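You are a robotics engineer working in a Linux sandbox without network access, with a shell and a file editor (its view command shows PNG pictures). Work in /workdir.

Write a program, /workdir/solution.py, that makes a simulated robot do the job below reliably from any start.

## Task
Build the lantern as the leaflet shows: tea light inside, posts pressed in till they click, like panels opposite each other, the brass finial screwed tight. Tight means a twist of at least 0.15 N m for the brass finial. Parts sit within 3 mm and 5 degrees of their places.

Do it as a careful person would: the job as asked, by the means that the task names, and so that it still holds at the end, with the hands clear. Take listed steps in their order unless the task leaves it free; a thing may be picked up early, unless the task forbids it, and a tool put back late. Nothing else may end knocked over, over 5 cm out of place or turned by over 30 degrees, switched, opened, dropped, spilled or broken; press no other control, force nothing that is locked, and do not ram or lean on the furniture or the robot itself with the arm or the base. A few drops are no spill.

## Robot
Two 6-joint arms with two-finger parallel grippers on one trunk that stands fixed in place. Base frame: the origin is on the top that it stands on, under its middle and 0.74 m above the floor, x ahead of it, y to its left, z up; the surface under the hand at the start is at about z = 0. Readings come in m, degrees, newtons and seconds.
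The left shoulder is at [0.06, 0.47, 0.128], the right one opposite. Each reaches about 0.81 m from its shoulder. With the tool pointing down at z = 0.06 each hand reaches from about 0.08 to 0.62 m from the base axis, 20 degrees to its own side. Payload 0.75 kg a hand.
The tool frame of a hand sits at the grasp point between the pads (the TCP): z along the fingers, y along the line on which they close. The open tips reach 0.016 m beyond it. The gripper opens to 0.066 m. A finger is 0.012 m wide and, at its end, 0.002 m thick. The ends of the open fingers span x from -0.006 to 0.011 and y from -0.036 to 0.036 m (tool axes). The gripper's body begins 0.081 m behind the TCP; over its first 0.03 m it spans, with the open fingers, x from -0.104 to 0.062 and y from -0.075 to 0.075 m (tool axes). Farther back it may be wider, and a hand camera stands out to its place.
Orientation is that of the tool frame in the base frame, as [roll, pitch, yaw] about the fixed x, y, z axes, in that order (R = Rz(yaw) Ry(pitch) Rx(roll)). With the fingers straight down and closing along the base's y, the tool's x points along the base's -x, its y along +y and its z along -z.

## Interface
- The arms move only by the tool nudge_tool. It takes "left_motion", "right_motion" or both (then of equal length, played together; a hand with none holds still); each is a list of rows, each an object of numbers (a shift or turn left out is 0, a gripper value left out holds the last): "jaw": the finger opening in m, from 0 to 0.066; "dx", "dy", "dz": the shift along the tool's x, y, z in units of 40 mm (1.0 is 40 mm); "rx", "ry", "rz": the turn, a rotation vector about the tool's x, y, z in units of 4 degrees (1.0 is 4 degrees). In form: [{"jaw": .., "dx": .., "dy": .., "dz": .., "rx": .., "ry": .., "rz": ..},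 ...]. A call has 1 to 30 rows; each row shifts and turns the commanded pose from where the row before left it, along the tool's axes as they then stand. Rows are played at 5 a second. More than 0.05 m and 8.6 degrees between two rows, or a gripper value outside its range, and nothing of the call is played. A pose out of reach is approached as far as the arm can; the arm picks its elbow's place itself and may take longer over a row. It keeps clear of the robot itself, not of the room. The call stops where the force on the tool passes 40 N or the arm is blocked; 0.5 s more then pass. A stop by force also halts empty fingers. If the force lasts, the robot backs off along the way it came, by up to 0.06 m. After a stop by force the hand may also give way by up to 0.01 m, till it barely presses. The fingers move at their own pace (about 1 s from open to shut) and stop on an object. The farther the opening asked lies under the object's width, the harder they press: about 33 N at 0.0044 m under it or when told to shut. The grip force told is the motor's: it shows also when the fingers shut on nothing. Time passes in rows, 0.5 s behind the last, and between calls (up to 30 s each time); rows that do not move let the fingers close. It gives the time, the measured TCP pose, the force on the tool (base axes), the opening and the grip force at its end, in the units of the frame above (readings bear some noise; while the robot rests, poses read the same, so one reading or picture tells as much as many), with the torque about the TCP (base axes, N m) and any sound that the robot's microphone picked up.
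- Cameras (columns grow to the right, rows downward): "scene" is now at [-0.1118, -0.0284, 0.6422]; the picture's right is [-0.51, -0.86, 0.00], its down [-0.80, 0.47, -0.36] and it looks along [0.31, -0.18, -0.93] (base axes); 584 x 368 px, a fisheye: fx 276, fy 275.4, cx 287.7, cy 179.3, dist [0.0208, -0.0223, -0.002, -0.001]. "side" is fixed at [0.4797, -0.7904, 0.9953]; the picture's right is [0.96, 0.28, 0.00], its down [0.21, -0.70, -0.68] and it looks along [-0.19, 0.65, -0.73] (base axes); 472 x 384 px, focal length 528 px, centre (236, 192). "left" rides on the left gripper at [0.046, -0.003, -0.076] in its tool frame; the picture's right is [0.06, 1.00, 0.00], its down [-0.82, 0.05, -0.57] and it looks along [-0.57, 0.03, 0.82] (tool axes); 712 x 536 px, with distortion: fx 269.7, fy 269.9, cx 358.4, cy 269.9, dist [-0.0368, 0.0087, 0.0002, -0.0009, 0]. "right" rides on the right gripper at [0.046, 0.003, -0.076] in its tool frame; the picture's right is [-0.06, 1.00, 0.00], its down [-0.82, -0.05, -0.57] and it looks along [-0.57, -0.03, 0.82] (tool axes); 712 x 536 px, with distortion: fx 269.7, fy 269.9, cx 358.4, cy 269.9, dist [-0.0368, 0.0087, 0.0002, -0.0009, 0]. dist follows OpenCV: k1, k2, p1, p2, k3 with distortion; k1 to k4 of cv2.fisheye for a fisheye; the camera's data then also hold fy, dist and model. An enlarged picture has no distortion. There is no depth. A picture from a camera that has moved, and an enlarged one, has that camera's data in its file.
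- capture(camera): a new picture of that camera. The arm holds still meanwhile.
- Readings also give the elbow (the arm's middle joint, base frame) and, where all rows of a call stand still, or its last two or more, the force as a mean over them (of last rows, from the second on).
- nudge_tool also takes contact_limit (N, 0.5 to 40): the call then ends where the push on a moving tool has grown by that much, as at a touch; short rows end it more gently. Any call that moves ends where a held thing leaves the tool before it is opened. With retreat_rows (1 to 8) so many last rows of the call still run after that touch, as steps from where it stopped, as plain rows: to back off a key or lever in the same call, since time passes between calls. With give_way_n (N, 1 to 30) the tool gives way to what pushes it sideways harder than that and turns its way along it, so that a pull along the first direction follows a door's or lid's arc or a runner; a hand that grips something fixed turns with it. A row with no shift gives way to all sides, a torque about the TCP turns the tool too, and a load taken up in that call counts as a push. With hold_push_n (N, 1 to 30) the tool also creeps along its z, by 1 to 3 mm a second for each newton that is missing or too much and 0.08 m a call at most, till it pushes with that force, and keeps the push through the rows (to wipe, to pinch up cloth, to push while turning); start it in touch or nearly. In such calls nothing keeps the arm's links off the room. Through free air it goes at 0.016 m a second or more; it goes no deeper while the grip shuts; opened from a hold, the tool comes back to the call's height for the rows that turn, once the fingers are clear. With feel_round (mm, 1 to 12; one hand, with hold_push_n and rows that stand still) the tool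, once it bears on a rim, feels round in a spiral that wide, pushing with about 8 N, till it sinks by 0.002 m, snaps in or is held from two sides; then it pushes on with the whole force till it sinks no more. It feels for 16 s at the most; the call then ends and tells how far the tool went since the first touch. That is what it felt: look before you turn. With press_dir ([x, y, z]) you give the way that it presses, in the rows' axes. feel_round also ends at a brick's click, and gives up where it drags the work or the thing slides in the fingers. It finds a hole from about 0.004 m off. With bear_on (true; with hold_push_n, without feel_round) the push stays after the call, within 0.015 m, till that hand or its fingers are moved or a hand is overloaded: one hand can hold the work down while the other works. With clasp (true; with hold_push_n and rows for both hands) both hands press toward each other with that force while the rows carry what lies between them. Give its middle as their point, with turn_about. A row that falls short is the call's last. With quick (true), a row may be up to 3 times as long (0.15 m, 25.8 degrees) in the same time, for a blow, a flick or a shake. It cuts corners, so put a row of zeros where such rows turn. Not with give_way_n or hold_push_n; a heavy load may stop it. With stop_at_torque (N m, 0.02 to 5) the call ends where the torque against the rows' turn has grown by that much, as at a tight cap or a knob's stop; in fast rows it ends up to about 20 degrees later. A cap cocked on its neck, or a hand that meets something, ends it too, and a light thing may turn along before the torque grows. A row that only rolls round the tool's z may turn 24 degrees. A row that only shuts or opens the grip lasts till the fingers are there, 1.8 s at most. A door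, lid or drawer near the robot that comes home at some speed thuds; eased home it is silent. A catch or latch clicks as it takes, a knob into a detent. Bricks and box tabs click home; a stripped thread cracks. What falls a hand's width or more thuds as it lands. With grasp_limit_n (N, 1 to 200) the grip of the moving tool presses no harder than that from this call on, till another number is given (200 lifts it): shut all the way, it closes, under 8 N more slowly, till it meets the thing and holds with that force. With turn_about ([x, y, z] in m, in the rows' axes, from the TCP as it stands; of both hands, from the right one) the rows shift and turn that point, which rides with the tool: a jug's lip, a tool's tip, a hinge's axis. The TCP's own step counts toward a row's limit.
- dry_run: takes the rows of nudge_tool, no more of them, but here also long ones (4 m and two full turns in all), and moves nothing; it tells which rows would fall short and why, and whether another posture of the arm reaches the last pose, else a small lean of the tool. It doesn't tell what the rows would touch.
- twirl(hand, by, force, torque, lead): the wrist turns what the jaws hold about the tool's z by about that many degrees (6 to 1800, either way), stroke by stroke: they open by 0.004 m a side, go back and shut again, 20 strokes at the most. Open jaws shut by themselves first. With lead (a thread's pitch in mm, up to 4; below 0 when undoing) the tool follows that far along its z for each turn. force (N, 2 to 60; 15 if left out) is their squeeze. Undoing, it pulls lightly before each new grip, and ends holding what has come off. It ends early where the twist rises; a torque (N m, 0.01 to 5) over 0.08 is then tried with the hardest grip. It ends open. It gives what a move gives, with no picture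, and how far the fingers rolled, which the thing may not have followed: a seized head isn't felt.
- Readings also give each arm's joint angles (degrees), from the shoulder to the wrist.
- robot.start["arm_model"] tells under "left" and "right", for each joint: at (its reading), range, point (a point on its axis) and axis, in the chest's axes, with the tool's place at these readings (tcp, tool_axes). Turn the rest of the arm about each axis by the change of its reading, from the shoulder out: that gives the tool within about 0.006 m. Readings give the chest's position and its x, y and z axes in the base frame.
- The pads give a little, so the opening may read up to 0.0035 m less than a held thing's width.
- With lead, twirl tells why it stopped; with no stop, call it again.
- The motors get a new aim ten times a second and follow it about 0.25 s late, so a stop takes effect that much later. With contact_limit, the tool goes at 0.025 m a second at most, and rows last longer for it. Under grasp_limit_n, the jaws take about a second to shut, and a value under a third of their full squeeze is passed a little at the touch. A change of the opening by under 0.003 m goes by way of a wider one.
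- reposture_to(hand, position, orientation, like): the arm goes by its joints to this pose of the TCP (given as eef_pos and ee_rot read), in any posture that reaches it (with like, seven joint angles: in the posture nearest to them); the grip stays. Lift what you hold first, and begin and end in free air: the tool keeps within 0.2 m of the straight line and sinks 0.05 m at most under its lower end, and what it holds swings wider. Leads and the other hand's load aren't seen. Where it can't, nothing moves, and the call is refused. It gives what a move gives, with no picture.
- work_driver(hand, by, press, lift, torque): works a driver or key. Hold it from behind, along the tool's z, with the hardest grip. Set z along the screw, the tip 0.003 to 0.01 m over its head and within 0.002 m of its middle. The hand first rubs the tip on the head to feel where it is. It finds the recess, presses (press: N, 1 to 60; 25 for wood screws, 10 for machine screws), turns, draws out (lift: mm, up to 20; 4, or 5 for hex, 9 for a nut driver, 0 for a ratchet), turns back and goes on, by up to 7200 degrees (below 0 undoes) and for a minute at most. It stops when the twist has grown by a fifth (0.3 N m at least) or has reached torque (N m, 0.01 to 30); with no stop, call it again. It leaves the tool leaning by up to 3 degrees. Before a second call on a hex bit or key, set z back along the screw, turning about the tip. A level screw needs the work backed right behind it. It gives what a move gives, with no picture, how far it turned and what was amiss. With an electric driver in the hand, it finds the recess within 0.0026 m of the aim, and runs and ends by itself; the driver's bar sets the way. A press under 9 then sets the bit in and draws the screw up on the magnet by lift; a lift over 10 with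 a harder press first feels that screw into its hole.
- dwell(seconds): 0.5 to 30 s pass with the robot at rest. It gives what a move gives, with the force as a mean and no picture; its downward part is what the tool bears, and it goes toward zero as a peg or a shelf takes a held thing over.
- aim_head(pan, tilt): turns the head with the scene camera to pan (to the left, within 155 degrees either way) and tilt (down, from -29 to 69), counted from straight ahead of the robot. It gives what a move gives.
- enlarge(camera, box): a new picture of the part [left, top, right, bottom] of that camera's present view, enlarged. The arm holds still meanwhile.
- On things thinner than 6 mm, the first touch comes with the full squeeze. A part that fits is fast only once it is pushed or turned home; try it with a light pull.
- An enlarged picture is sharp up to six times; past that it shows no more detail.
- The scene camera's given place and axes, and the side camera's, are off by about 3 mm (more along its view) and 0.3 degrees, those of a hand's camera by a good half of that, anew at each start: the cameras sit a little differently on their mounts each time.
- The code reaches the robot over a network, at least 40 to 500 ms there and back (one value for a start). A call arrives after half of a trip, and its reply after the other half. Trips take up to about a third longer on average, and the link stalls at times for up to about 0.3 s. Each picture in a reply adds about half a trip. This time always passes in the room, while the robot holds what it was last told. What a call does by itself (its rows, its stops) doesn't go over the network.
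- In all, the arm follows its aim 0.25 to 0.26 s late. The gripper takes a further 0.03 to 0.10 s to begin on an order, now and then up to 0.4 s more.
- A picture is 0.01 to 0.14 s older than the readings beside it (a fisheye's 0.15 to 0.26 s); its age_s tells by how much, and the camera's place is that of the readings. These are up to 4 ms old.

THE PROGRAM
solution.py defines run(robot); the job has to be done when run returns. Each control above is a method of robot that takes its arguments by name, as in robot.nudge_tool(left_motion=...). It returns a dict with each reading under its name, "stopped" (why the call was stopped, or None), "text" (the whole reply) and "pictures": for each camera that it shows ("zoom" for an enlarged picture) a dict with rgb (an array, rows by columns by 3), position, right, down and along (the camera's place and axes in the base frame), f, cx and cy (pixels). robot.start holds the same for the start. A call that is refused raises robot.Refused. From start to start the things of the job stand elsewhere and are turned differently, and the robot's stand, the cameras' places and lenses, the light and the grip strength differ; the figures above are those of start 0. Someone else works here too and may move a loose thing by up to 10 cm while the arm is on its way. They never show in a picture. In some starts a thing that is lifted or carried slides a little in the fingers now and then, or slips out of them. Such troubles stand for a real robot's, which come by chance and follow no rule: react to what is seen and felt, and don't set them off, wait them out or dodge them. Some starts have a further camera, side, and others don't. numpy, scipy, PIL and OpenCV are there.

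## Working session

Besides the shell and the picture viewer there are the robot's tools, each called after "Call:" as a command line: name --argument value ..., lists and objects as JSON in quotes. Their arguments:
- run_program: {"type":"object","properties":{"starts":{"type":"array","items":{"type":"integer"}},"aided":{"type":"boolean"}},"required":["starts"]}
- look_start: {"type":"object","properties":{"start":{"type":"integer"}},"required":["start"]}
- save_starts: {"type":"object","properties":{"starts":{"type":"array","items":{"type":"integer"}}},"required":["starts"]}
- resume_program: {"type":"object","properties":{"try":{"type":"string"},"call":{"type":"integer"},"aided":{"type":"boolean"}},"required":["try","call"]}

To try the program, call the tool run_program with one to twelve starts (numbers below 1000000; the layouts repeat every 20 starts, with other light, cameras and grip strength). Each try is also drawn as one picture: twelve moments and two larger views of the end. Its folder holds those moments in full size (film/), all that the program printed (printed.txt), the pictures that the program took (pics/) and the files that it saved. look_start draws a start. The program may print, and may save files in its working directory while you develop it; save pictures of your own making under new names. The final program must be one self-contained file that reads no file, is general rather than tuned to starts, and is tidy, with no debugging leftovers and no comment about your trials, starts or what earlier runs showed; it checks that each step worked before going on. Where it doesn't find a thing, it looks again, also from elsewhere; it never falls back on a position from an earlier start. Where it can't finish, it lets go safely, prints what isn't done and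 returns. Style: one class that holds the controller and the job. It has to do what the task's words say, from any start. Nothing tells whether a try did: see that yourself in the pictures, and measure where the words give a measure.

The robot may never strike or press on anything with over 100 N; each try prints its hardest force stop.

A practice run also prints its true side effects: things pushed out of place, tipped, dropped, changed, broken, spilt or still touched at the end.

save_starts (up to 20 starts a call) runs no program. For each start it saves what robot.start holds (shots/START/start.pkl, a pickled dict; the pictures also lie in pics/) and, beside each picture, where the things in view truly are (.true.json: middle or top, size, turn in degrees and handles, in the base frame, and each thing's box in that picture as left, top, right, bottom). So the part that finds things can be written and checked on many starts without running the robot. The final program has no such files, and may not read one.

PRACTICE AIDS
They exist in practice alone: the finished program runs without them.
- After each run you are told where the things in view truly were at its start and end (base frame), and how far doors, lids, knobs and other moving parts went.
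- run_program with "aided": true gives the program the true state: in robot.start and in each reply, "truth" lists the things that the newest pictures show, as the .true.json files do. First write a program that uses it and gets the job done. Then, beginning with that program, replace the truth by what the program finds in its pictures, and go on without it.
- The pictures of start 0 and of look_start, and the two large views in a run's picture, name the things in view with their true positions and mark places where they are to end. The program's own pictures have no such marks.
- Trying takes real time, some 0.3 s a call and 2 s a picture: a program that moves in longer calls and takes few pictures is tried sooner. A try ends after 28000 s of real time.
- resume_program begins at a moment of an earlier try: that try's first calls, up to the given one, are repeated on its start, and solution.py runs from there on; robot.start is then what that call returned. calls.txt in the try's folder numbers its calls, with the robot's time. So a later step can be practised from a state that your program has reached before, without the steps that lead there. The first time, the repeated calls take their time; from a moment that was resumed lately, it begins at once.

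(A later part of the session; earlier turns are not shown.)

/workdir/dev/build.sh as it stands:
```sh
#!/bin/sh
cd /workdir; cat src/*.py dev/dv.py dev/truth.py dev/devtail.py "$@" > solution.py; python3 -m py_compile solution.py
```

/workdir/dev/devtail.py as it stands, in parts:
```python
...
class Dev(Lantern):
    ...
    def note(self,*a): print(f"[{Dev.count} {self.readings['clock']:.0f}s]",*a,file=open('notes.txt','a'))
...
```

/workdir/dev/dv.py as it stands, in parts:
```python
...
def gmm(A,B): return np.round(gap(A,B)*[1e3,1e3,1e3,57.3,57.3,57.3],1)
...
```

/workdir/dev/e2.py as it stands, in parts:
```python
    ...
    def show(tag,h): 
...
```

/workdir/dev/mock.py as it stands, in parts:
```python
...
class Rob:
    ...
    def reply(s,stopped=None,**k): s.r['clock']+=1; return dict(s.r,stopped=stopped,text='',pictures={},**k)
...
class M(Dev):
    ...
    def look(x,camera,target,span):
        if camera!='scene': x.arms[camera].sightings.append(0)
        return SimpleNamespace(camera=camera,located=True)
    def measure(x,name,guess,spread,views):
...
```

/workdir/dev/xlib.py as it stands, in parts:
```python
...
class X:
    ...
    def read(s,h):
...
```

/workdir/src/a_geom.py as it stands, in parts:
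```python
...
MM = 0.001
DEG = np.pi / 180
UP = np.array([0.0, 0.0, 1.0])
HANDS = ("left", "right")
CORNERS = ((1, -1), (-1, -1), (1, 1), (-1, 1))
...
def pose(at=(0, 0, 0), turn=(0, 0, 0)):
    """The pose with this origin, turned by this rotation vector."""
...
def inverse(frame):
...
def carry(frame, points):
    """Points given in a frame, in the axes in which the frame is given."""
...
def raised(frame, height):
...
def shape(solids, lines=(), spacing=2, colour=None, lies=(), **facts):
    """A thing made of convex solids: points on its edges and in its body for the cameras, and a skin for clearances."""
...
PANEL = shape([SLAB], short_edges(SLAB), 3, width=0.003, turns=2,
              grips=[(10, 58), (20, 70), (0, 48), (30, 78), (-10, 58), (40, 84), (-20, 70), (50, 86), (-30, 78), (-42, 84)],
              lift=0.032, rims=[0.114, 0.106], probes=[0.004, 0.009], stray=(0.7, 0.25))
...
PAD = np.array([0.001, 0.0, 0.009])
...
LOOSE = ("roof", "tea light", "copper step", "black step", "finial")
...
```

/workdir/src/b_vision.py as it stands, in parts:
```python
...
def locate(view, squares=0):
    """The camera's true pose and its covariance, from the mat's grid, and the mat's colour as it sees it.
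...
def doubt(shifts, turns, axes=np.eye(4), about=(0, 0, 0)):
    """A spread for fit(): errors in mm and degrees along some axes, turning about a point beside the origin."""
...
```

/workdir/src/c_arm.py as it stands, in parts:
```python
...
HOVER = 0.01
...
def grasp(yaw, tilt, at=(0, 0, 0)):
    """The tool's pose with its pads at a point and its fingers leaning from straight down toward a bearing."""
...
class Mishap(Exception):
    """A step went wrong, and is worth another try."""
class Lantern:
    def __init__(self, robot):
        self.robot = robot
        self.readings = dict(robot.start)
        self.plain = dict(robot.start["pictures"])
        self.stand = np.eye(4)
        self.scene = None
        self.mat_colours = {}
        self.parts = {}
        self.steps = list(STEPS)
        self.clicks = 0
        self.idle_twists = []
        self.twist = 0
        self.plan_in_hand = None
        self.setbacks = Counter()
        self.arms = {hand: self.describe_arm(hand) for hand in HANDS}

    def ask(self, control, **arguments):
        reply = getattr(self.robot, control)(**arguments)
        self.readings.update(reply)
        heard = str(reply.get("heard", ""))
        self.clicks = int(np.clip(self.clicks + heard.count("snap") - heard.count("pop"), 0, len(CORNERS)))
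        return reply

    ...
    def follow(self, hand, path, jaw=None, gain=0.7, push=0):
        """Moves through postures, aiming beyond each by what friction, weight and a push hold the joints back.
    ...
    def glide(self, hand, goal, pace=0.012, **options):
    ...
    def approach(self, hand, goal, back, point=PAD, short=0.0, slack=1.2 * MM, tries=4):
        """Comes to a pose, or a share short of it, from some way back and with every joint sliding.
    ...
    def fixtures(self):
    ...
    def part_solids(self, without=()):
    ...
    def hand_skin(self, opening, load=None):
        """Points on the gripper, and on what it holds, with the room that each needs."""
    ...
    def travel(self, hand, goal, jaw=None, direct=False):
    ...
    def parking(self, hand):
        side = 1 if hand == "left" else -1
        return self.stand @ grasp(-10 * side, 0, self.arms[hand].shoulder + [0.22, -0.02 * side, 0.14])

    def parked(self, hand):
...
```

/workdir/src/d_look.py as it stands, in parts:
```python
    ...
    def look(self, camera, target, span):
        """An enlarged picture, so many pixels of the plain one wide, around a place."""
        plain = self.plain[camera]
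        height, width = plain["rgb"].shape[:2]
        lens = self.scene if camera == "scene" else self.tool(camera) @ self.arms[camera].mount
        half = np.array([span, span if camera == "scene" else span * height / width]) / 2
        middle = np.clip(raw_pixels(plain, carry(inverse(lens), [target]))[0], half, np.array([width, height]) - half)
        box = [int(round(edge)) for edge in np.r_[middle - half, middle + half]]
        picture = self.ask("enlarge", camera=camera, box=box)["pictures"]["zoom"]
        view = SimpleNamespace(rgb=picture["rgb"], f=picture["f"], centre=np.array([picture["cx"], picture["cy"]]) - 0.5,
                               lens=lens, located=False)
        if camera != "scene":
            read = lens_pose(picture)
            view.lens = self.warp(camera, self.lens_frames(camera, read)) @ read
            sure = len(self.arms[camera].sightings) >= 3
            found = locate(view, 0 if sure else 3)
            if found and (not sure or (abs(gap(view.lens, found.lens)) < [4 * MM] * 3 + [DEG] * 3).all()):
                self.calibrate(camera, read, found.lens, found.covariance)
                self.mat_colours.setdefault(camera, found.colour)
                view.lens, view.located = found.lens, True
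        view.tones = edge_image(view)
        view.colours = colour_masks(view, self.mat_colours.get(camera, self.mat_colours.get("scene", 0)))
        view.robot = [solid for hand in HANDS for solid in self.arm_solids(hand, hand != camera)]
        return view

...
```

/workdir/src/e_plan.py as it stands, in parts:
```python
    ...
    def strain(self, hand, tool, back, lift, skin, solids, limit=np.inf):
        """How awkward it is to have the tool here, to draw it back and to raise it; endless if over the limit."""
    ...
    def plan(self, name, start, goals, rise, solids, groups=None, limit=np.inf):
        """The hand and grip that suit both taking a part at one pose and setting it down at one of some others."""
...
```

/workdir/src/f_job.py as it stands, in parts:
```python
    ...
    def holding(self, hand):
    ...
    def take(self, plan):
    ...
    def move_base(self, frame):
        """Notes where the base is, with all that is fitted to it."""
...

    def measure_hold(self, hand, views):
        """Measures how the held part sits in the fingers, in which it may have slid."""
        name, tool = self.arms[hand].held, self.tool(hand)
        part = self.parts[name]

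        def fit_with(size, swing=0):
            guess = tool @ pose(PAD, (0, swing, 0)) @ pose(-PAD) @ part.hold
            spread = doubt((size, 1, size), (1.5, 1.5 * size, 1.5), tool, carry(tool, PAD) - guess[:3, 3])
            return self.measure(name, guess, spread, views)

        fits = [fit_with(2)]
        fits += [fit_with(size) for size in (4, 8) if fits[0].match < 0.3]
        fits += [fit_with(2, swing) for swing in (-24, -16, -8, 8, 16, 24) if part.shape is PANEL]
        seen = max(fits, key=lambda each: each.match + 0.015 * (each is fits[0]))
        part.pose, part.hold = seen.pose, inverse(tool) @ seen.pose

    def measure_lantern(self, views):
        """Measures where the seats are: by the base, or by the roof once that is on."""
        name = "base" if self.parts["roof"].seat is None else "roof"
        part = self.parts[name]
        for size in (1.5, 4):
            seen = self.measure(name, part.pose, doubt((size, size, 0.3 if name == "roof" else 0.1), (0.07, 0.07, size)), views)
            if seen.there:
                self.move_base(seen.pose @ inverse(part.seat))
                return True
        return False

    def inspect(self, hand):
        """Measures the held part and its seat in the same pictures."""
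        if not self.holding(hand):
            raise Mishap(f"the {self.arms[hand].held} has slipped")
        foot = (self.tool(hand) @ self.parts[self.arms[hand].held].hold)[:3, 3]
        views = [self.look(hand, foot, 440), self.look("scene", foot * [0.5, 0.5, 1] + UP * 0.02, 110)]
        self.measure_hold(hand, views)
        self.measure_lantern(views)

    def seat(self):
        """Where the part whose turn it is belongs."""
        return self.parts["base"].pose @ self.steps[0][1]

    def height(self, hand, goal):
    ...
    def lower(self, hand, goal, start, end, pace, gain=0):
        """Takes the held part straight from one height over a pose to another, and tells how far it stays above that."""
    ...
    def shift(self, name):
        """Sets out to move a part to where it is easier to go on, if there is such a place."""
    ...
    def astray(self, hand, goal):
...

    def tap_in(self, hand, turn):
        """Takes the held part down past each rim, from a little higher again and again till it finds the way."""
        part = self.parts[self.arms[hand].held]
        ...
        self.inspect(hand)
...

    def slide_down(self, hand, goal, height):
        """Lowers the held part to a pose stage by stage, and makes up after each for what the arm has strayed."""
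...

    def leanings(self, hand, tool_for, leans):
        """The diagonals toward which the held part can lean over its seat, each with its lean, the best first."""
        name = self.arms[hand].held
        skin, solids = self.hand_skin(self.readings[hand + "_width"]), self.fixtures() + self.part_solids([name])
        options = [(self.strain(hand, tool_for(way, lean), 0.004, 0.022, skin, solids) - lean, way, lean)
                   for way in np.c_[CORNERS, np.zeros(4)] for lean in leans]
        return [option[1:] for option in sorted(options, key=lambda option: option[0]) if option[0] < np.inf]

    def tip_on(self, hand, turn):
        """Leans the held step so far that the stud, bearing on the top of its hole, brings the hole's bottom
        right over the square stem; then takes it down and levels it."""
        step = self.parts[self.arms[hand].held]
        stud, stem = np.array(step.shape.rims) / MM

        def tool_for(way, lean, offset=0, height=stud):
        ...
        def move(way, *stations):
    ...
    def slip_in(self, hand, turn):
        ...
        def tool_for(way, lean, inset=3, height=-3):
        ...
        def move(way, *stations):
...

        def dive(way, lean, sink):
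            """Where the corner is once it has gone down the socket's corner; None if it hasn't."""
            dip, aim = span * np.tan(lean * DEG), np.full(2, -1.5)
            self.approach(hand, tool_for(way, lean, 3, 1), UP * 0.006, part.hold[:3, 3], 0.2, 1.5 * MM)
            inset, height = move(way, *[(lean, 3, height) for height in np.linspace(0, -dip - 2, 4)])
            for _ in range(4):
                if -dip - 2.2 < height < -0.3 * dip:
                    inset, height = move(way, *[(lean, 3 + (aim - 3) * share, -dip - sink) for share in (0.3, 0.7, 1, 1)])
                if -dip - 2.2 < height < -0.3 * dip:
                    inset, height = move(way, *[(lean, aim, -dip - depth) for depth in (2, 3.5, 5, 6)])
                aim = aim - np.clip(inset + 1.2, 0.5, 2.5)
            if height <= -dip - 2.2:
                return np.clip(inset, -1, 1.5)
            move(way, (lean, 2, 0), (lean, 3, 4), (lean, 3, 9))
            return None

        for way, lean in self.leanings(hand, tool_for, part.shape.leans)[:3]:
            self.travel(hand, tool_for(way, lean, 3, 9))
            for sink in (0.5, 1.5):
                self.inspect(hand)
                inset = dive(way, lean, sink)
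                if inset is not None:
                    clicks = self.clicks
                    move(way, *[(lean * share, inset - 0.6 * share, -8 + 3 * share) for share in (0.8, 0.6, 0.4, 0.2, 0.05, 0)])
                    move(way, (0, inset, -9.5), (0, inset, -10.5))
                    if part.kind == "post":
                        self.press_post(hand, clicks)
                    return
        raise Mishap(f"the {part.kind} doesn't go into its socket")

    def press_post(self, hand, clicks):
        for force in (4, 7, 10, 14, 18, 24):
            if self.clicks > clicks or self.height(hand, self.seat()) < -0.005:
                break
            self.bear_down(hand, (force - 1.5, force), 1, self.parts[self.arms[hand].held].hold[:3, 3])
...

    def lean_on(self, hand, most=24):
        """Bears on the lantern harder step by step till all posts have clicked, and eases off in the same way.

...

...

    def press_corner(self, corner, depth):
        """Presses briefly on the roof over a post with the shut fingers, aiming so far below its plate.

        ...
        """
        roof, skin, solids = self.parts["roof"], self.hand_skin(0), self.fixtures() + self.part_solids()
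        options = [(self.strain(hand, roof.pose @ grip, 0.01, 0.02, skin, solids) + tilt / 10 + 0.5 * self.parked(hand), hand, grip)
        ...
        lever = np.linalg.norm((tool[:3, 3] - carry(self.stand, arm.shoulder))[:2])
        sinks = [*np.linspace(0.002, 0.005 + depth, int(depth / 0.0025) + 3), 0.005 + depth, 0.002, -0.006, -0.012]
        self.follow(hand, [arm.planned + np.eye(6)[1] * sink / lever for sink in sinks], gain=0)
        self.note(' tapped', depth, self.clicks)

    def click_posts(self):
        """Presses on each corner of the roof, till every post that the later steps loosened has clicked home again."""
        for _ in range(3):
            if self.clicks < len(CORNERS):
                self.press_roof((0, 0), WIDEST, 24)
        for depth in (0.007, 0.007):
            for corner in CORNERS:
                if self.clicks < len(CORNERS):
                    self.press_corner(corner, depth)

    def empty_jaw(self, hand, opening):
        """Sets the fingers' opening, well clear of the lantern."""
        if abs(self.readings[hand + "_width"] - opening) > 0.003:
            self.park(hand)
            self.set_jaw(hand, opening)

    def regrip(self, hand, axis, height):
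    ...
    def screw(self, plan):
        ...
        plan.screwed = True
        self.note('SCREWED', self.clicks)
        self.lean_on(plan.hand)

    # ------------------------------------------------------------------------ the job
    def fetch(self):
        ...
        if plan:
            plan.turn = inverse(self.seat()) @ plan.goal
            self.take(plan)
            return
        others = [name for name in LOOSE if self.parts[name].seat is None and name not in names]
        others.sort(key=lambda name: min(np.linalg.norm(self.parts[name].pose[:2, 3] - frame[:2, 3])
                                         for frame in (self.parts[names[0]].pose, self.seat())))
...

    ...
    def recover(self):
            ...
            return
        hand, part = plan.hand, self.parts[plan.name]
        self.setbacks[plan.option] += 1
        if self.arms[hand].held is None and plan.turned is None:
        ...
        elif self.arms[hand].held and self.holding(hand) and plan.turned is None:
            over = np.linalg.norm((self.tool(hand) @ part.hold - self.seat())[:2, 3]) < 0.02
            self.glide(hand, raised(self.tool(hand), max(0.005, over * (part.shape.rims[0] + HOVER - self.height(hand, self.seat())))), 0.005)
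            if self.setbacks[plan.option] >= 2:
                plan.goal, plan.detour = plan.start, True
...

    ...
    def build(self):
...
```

```bash
cd /workdir; grep -h "TRY" runs/034_start*/notes.txt | awk '{print $4,$5,$6,$NF}' | sed 's/\[.*\]//' | awk '{k=$1" "($2=="panel"?$3:$2)" "$NF; c[k]++} END{for(k in c) print k,c[k]}' | sort
cp dev/src_bak_0700/a_geom.py src/a_geom.py
python3 - <<'EOF'
import re
def sub(path, old, new):
    s=open(path).read(); assert s.count(old)==1,(path,old[:60],s.count(old)); open(path,'w').write(s.replace(old,new))
def between(path, first, after, new):
    s=open(path).read(); i=s.index(first); j=s.index(after,i); open(path,'w').write(s[:i]+new+s[j:])
C,D,F='src/c_arm.py','src/d_look.py','src/f_job.py'
sub(C,'''        side = 1 if hand == "left" else -1
        return self.stand @ grasp(-10 * side, 0, self.arms[hand].shoulder + [0.22, -0.02 * side, 0.14])''',
'''        """A pose out of the way, from which the hand's camera watches the lantern."""
        side = 1 if hand == "left" else -1
        return self.stand @ grasp(-90 * side, 30, self.arms[hand].shoulder + [0.22, -0.045 * side, 0.14])''')
sub(C,'''        heard = str(reply.get("heard", ""))
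        self.clicks = int(np.clip(self.clicks + heard.count("snap") - heard.count("pop"), 0, len(CORNERS)))
''','''        heard = Counter({sound: str(reply.get("heard", "")).count(sound) for sound in ("snap", "pop")})
        self.sounds += heard
        self.clicks = int(np.clip(self.clicks + heard["snap"] - heard["pop"], 0, len(CORNERS)))
''')
sub(C,'''        self.clicks = 0
''','''        self.sounds = Counter()
        self.clicks = 0
''')
sub(D,'''            found = locate(view, 0 if sure else 3)
''','''            found = not self.parked(camera) and locate(view, 0 if sure else 3)
''')
between(F,'    def measure_hold(','    def seat(self)','''    def measure_hold(self, hand, views):
        """Measures how the held part sits in the fingers, in which it may have slid or swung.

        The first picture is the hand's own, which shows a panel edge-on only.
        """
        name, tool = self.arms[hand].held, self.tool(hand)
        part = self.parts[name]

        def fit_with(guess, size, pictures):
            spread = doubt((size, 1, size), (1.5, 1.5 * size, 1.5), tool, carry(tool, PAD) - guess[:3, 3])
            return self.measure(name, guess, spread, pictures)

        fits, flat = [fit_with(tool @ part.hold, 2, views)], part.shape is PANEL
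        if flat or fits[0].match < 0.3:
            fits += [fit_with(fit_with(tool @ part.hold, size, views[flat:]).pose, 1, views) for size in (4, 8)]
        seen = max(fits, key=lambda each: each.match + 0.015 * (each is fits[0]))
        part.pose, part.hold = seen.pose, inverse(tool) @ seen.pose

    def landmark(self):
        """The part that tells where the seats are: the base, or the roof once that is on."""
        return "base" if self.parts["roof"].seat is None else "roof"

    def measure_lantern(self, views):
        name = self.landmark()
        part = self.parts[name]
        for size in (1.5, 4):
            seen = self.measure(name, part.pose, doubt((size, size, 0.3 if name == "roof" else 0.1), (0.07, 0.07, size)), views)
            if seen.there:
                self.move_base(seen.pose @ inverse(part.seat))
                return

    def side_views(self, hand):
        """A picture by the other, parked hand, whose pose is trued up by the lantern itself; none if that doesn't show."""
        view, known = self.look(HANDS[hand == "left"], UP * 0.125, 240), self.parts[self.landmark()].pose
        spread = doubt((2, 2, 2), (0.6, 0.6, 0.6), about=(view.lens - known)[:3, 3])
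        seen = self.measure(self.landmark(), known, spread, [view])
        view.lens = known @ inverse(seen.pose) @ view.lens
        return [view] * bool(seen.there)

    def inspect(self, hand):
        """Measures the held part and its seat in the same pictures."""
        part = self.parts[self.arms[hand].held]
        if not self.holding(hand):
            raise Mishap(f"the {part.kind} has slipped")
        part.pose = self.tool(hand) @ part.hold
        foot = part.pose[:3, 3]
        views = [self.look(hand, foot, 440), self.look("scene", foot * [0.5, 0.5, 1] + UP * 0.02, 110)]
        self.measure_lantern(views)
        self.measure_hold(hand, views + self.side_views(hand))

''')
between(F,'    def tap_in(','    def slide_down(','''    def foot_heights(self, hand):
        """How high the corners of the held part's foot are above its seat."""
        part = self.parts[self.arms[hand].held]
        foot = part.shape.corners[part.shape.corners[:, 2] == 0]
        return carry(self.tool(hand) @ part.hold, foot)[:, 2] - self.seat()[2, 3]

    def lift_off(self, hand):
        """Raises the held part straight up, clear of all that it may have caught on."""
        rim = self.parts[self.arms[hand].held].shape.rims[0]
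        self.glide(hand, raised(self.tool(hand), max(0.003, rim + HOVER - self.foot_heights(hand).min())), 0.005, gain=0.3)

    def pass_rim(self, hand, goal, rim, probe):
        """Lowers the held part a little past a rim on its way to a pose, and tells whether it got by.

        A panel that catches swings in the fingers and hardly holds the arm back, so it is looked at as well.
        """
        part = self.parts[self.arms[hand].held]
        self.approach(hand, raised(goal, rim) @ inverse(part.hold), UP * 0.006, part.hold[:3, 3], 0.3, 1.0 * MM)
        aimed = gmm(goal, self.tool(hand) @ part.hold)
        if self.astray(hand, goal) > 0.003:
            return False
        short = self.lower(hand, goal, rim + 0.0005, rim - probe, 0.0018)
        self.note('TRY', part.kind, rim, aimed, gmm(goal, self.tool(hand) @ part.hold), self.readings[hand + "_wrist_force"], 'IN' if short < probe / 2 else 'blocked')
        if short < probe / 2 and part.shape is PANEL:
            self.inspect(hand)
            short = self.foot_heights(hand).max() - (rim - probe) - 0.001
            self.note('LOOKED', rim, np.round((self.foot_heights(hand)[:2] - rim) / MM, 1), gmm(goal, part.pose), 'IN' if short < probe / 2 else 'caught')
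        return short < probe / 2

    def tap_in(self, hand, turn):
        """Takes the held part down past each rim, aiming a little elsewhere each time till it finds the way."""
        part = self.parts[self.arms[hand].held]
        rims, probes = part.shape.rims, part.shape.probes
        self.travel(hand, raised(self.seat() @ turn, rims[0] + HOVER) @ inverse(part.hold))
        for attempt in range(10):
            self.inspect(hand)
            stray = attempt / 2 * MM * np.multiply(part.shape.stray, (np.cos(2.4 * attempt), np.sin(2.4 * attempt)))
            aim = turn @ pose((*stray, 0))
            if all(self.pass_rim(hand, self.seat() @ aim, rim, probe) for rim, probe in zip(rims, probes)):
                if part.kind != "finial":
                    self.slide_down(hand, self.seat() @ turn, rims[-1] - probes[-1])
                return
            self.lift_off(hand)
        raise Mishap(f"the {part.kind} doesn't go in")

''')
between(F,'''        """The diagonals toward which the held part can lean''','    def tip_on(','''        """The diagonals toward which the held part can lean over its seat, each with its lean, the best first.

        Fitting it may push the base a little that way, which had best be back to where the base came from.
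        """
        name, drift = self.arms[hand].held, self.parts["base"].pose[:3, 3] / MM
        skin, solids = self.hand_skin(self.readings[hand + "_width"]), self.fixtures() + self.part_solids([name])
        options = [(self.strain(hand, tool_for(way, lean), 0.004, 0.022, skin, solids) - lean + way @ drift / 4, way, lean)
                   for way in np.c_[CORNERS, np.zeros(4)] for lean in leans]
        return [option[1:] for option in sorted(options, key=lambda option: option[0]) if option[0] < np.inf]

''')
between(F,'        def dive(way, lean, sink):','    def press_post(','''        def dive(way, lean, sink):
            """Where the corner is once it has gone down the socket's corner; None if it hasn't."""
            dip, aim = span * np.tan(lean * DEG), np.full(2, -1.5)
            self.approach(hand, tool_for(way, lean, 3, 1), UP * 0.006, part.hold[:3, 3], 0.2, 1.5 * MM)
            _, height = move(way, *[(lean, 3, height) for height in np.linspace(0, -dip - 2, 4)])
            rest = min(-dip, height + 1)
            for _ in range(4 if height < -0.3 * dip else 0):
                move(way, *[(lean, 3 + (aim - 3) * share, rest - sink) for share in (0.3, 0.7, 1, 1)])
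                inset, height = move(way, *[(lean, aim, rest - depth) for depth in (2, 3.5, 5, 6)])
                if height < rest - 2:
                    return np.clip(inset, -1, 1.5)
                if height > -0.6 * dip or (inset.mean() < -2.4 and height > -dip):
                    break
                aim = aim - np.clip(inset + 1.2, 0.5, 2.5)
            return None

        def stand_up(way, lean, inset):
            stations = [(lean * share, inset - 0.6 * share, -8 + 3 * share) for share in (0.8, 0.6, 0.4, 0.2, 0.05, 0)]
            return move(way, *stations)[1] < -4.7

        for way, lean in self.leanings(hand, tool_for, part.shape.leans)[:3]:
            self.travel(hand, tool_for(way, lean, 3, 9))
            for sink in (1.0, 1.8):
                self.inspect(hand)
                clicks, inset = self.clicks, dive(way, lean, sink)
                if inset is not None and stand_up(way, lean, inset):
                    move(way, (0, inset, -9.5), (0, inset, -10.5))
                    if part.kind == "post":
                        self.press_post(hand, clicks)
                    return
                move(way, (lean, 2, 0), (lean, 3, 4), (lean, 3, 9))
        raise Mishap(f"the {part.kind} doesn't go into its socket")

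''')
between(F,'    def lean_on(','    def press_corner(','')
between(F,'    def press_corner(','        roof, skin, solids = self.parts["roof"], self.hand_skin(0)','''    def press_corner(self, corner):
        """Presses briefly on the roof over a post with the shut fingers.

        The shoulder alone makes the stroke, so that the fingers don't push sideways.
        """
''')
sub(F,'''        sinks = [*np.linspace(0.002, 0.005 + depth, int(depth / 0.0025) + 3), 0.005 + depth, 0.002, -0.006, -0.012]
        self.follow(hand, [arm.planned + np.eye(6)[1] * sink / lever for sink in sinks], gain=0)
        self.note(' tapped', depth, self.clicks)
''','''        sinks = np.array([2, 4.5, 7, 9.5, 12, 12, 2, -6, -12]) * MM
        self.follow(hand, [arm.planned + np.eye(6)[1] * sink / lever for sink in sinks], gain=0)
        self.note(' tapped', 0.007, self.clicks)
''')
between(F,'    def click_posts(','    def empty_jaw(','''    def click_posts(self):
        """Presses on the roof's corners till every post that the later steps loosened has clicked home again.

        A press clicks home only its own post and may jolt any out, so the sounds tell which is likeliest to be loose.
        """
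        loose = np.ones(len(CORNERS))
        for _ in range(48):
            if self.clicks == len(CORNERS):
                return
            loose *= (len(CORNERS) - self.clicks) / loose.sum()
            chosen, self.sounds = loose.argmax(), Counter()
            self.press_corner(CORNERS[chosen])
            loose[chosen] *= 0.01 if self.sounds["snap"] else 0.26
            loose += self.sounds["pop"] * np.interp(np.dot(CORNERS, CORNERS[chosen]), (-2, 0, 2), (0.11, 0.27, 0.35))

''')
sub(F,'''        self.note('SCREWED', self.clicks)
        self.lean_on(plan.hand)
''','''        self.note('SCREWED', self.clicks)
''')
sub(F,'''            plan.turn = inverse(self.seat()) @ plan.goal
            self.take(plan)
            return
''','''            plan.turn = inverse(self.seat()) @ plan.goal
            if plan.strain < 4.5 or plan.name not in LOOSE or not self.shift(plan.name):
                self.take(plan)
            return
''')
sub(F,'''            over = np.linalg.norm((self.tool(hand) @ part.hold - self.seat())[:2, 3]) < 0.02
            self.glide(hand, raised(self.tool(hand), max(0.005, over * (part.shape.rims[0] + HOVER - self.height(hand, self.seat())))), 0.005)
''','''            if self.astray(hand, self.seat()) < 0.03:
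                self.lift_off(hand)
            else:
                self.glide(hand, raised(self.tool(hand), 0.005))
''')
sub(F,'''        hand, part = plan.hand, self.parts[plan.name]
        self.setbacks[plan.option] += 1''','''        hand = plan.hand
        self.setbacks[plan.option] += 1''')
EOF
cat > dev/main.py <<'EOF'
def main(x):
    x.build(); x.note('END',x.clicks,len(x.steps),dict(x.setbacks),round(x.twist,2))
EOF
sed -i 's/return SimpleNamespace(camera=camera,located=True)/return SimpleNamespace(camera=camera,located=True,lens=np.eye(4))/' dev/mock.py
sh dev/build.sh dev/main.py; export OMP_NUM_THREADS=1; (python3 dev/mock.py 5 & python3 dev/mock.py 7; wait); tail -3 /tmp/mock/5/notes.txt /tmp/mock/7/notes.txt; grep -h "PLAN\|MISHAP\|CRASH" /tmp/mock/5/notes.txt | cut -c1-110
```

```text
finial 0.011 IN 10
finial 0.011 blocked 6
roof 0.008 IN 10
roof 0.008 blocked 4
sunburst 0.106 IN 21
sunburst 0.114 IN 21
sunburst 0.114 blocked 2
tree 0.106 IN 26
tree 0.106 blocked 2
tree 0.114 IN 26
5 calls 392 left 0 real 54 {'shifts': 1, 'slips': np.int64(0)}
7 calls 397 left 0 real 54 {'shifts': 1, 'slips': np.int64(0)}
[10 10s] PLAN tea light right [ -36.7  100.4   41.9 -180.    30.  -101. ] 0.2
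[26 26s] PLAN post 1 left [  5.  228.6  92.9 180.   30.   90. ] 1.4
[49 49s] PLAN post 2 left [-50.  227.1  74.8 180.   20.   90. ] 0.2
[71 71s] PLAN post 4 left [-52.1 170.   74.8 180.   20.  180. ] 0.4
[92 92s] PLAN post 3 left [  5.  172.1  74.8 180.   20.   90. ] 0.3
[113 113s] PLAN panel 1 left [ -57.  -202.9   96.8  180.    20.    90. ] 1.4
[131 131s] PLAN panel 3 right [  47.  -205.6   84.1 -180.    10.   -90. ] 0.5
[151 151s] PLAN panel 2 right [  -5.  -207.1   96.8 -180.    20.   -90. ] 1.0
[169 169s] PLAN panel 4 right [  99.  -205.6   84.1 -180.    10.   -90. ] 0.6
[187 187s] PLAN roof left [ 120.6  221.9   38.   180.    15.  -177. ] 0.1
[202 202s] PLAN copper step right [ 130.6 -118.3   29.5 -180.    15.  -105. ] 0.4
[218 218s] PLAN black step left [177.7 -48.5  29.5 180.   15.  160. ] 0.6
[235 235s] PLAN finial right [ -10.2 -284.7   28.3  180.   -22.   -87. ] 1.9
[248 248s] PLAN finial left [-200.3   99.    18.   180.     0.    75. ] 0.3tail: option used in invalid context -- 3
```

```bash
cd /workdir; sed -i 's/self.slide_down(hand, self.seat() @ turn, rims\[-1\] - probes\[-1\])/self.slide_down(hand, self.seat() @ aim, rims[-1] - probes[-1])/' src/f_job.py; sh dev/build.sh dev/main.py; python3 -c "import ast;ast.parse(open('solution.py').read())"; tail -n 2 /tmp/mock/5/notes.txt; cp -r src dev/src_bak_0720
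```

```text
[391 391s]  tapped 0.007 3
[392 392s] END 4 0 {'shifts': 1, 'slips': np.int64(0)} 0.24
```

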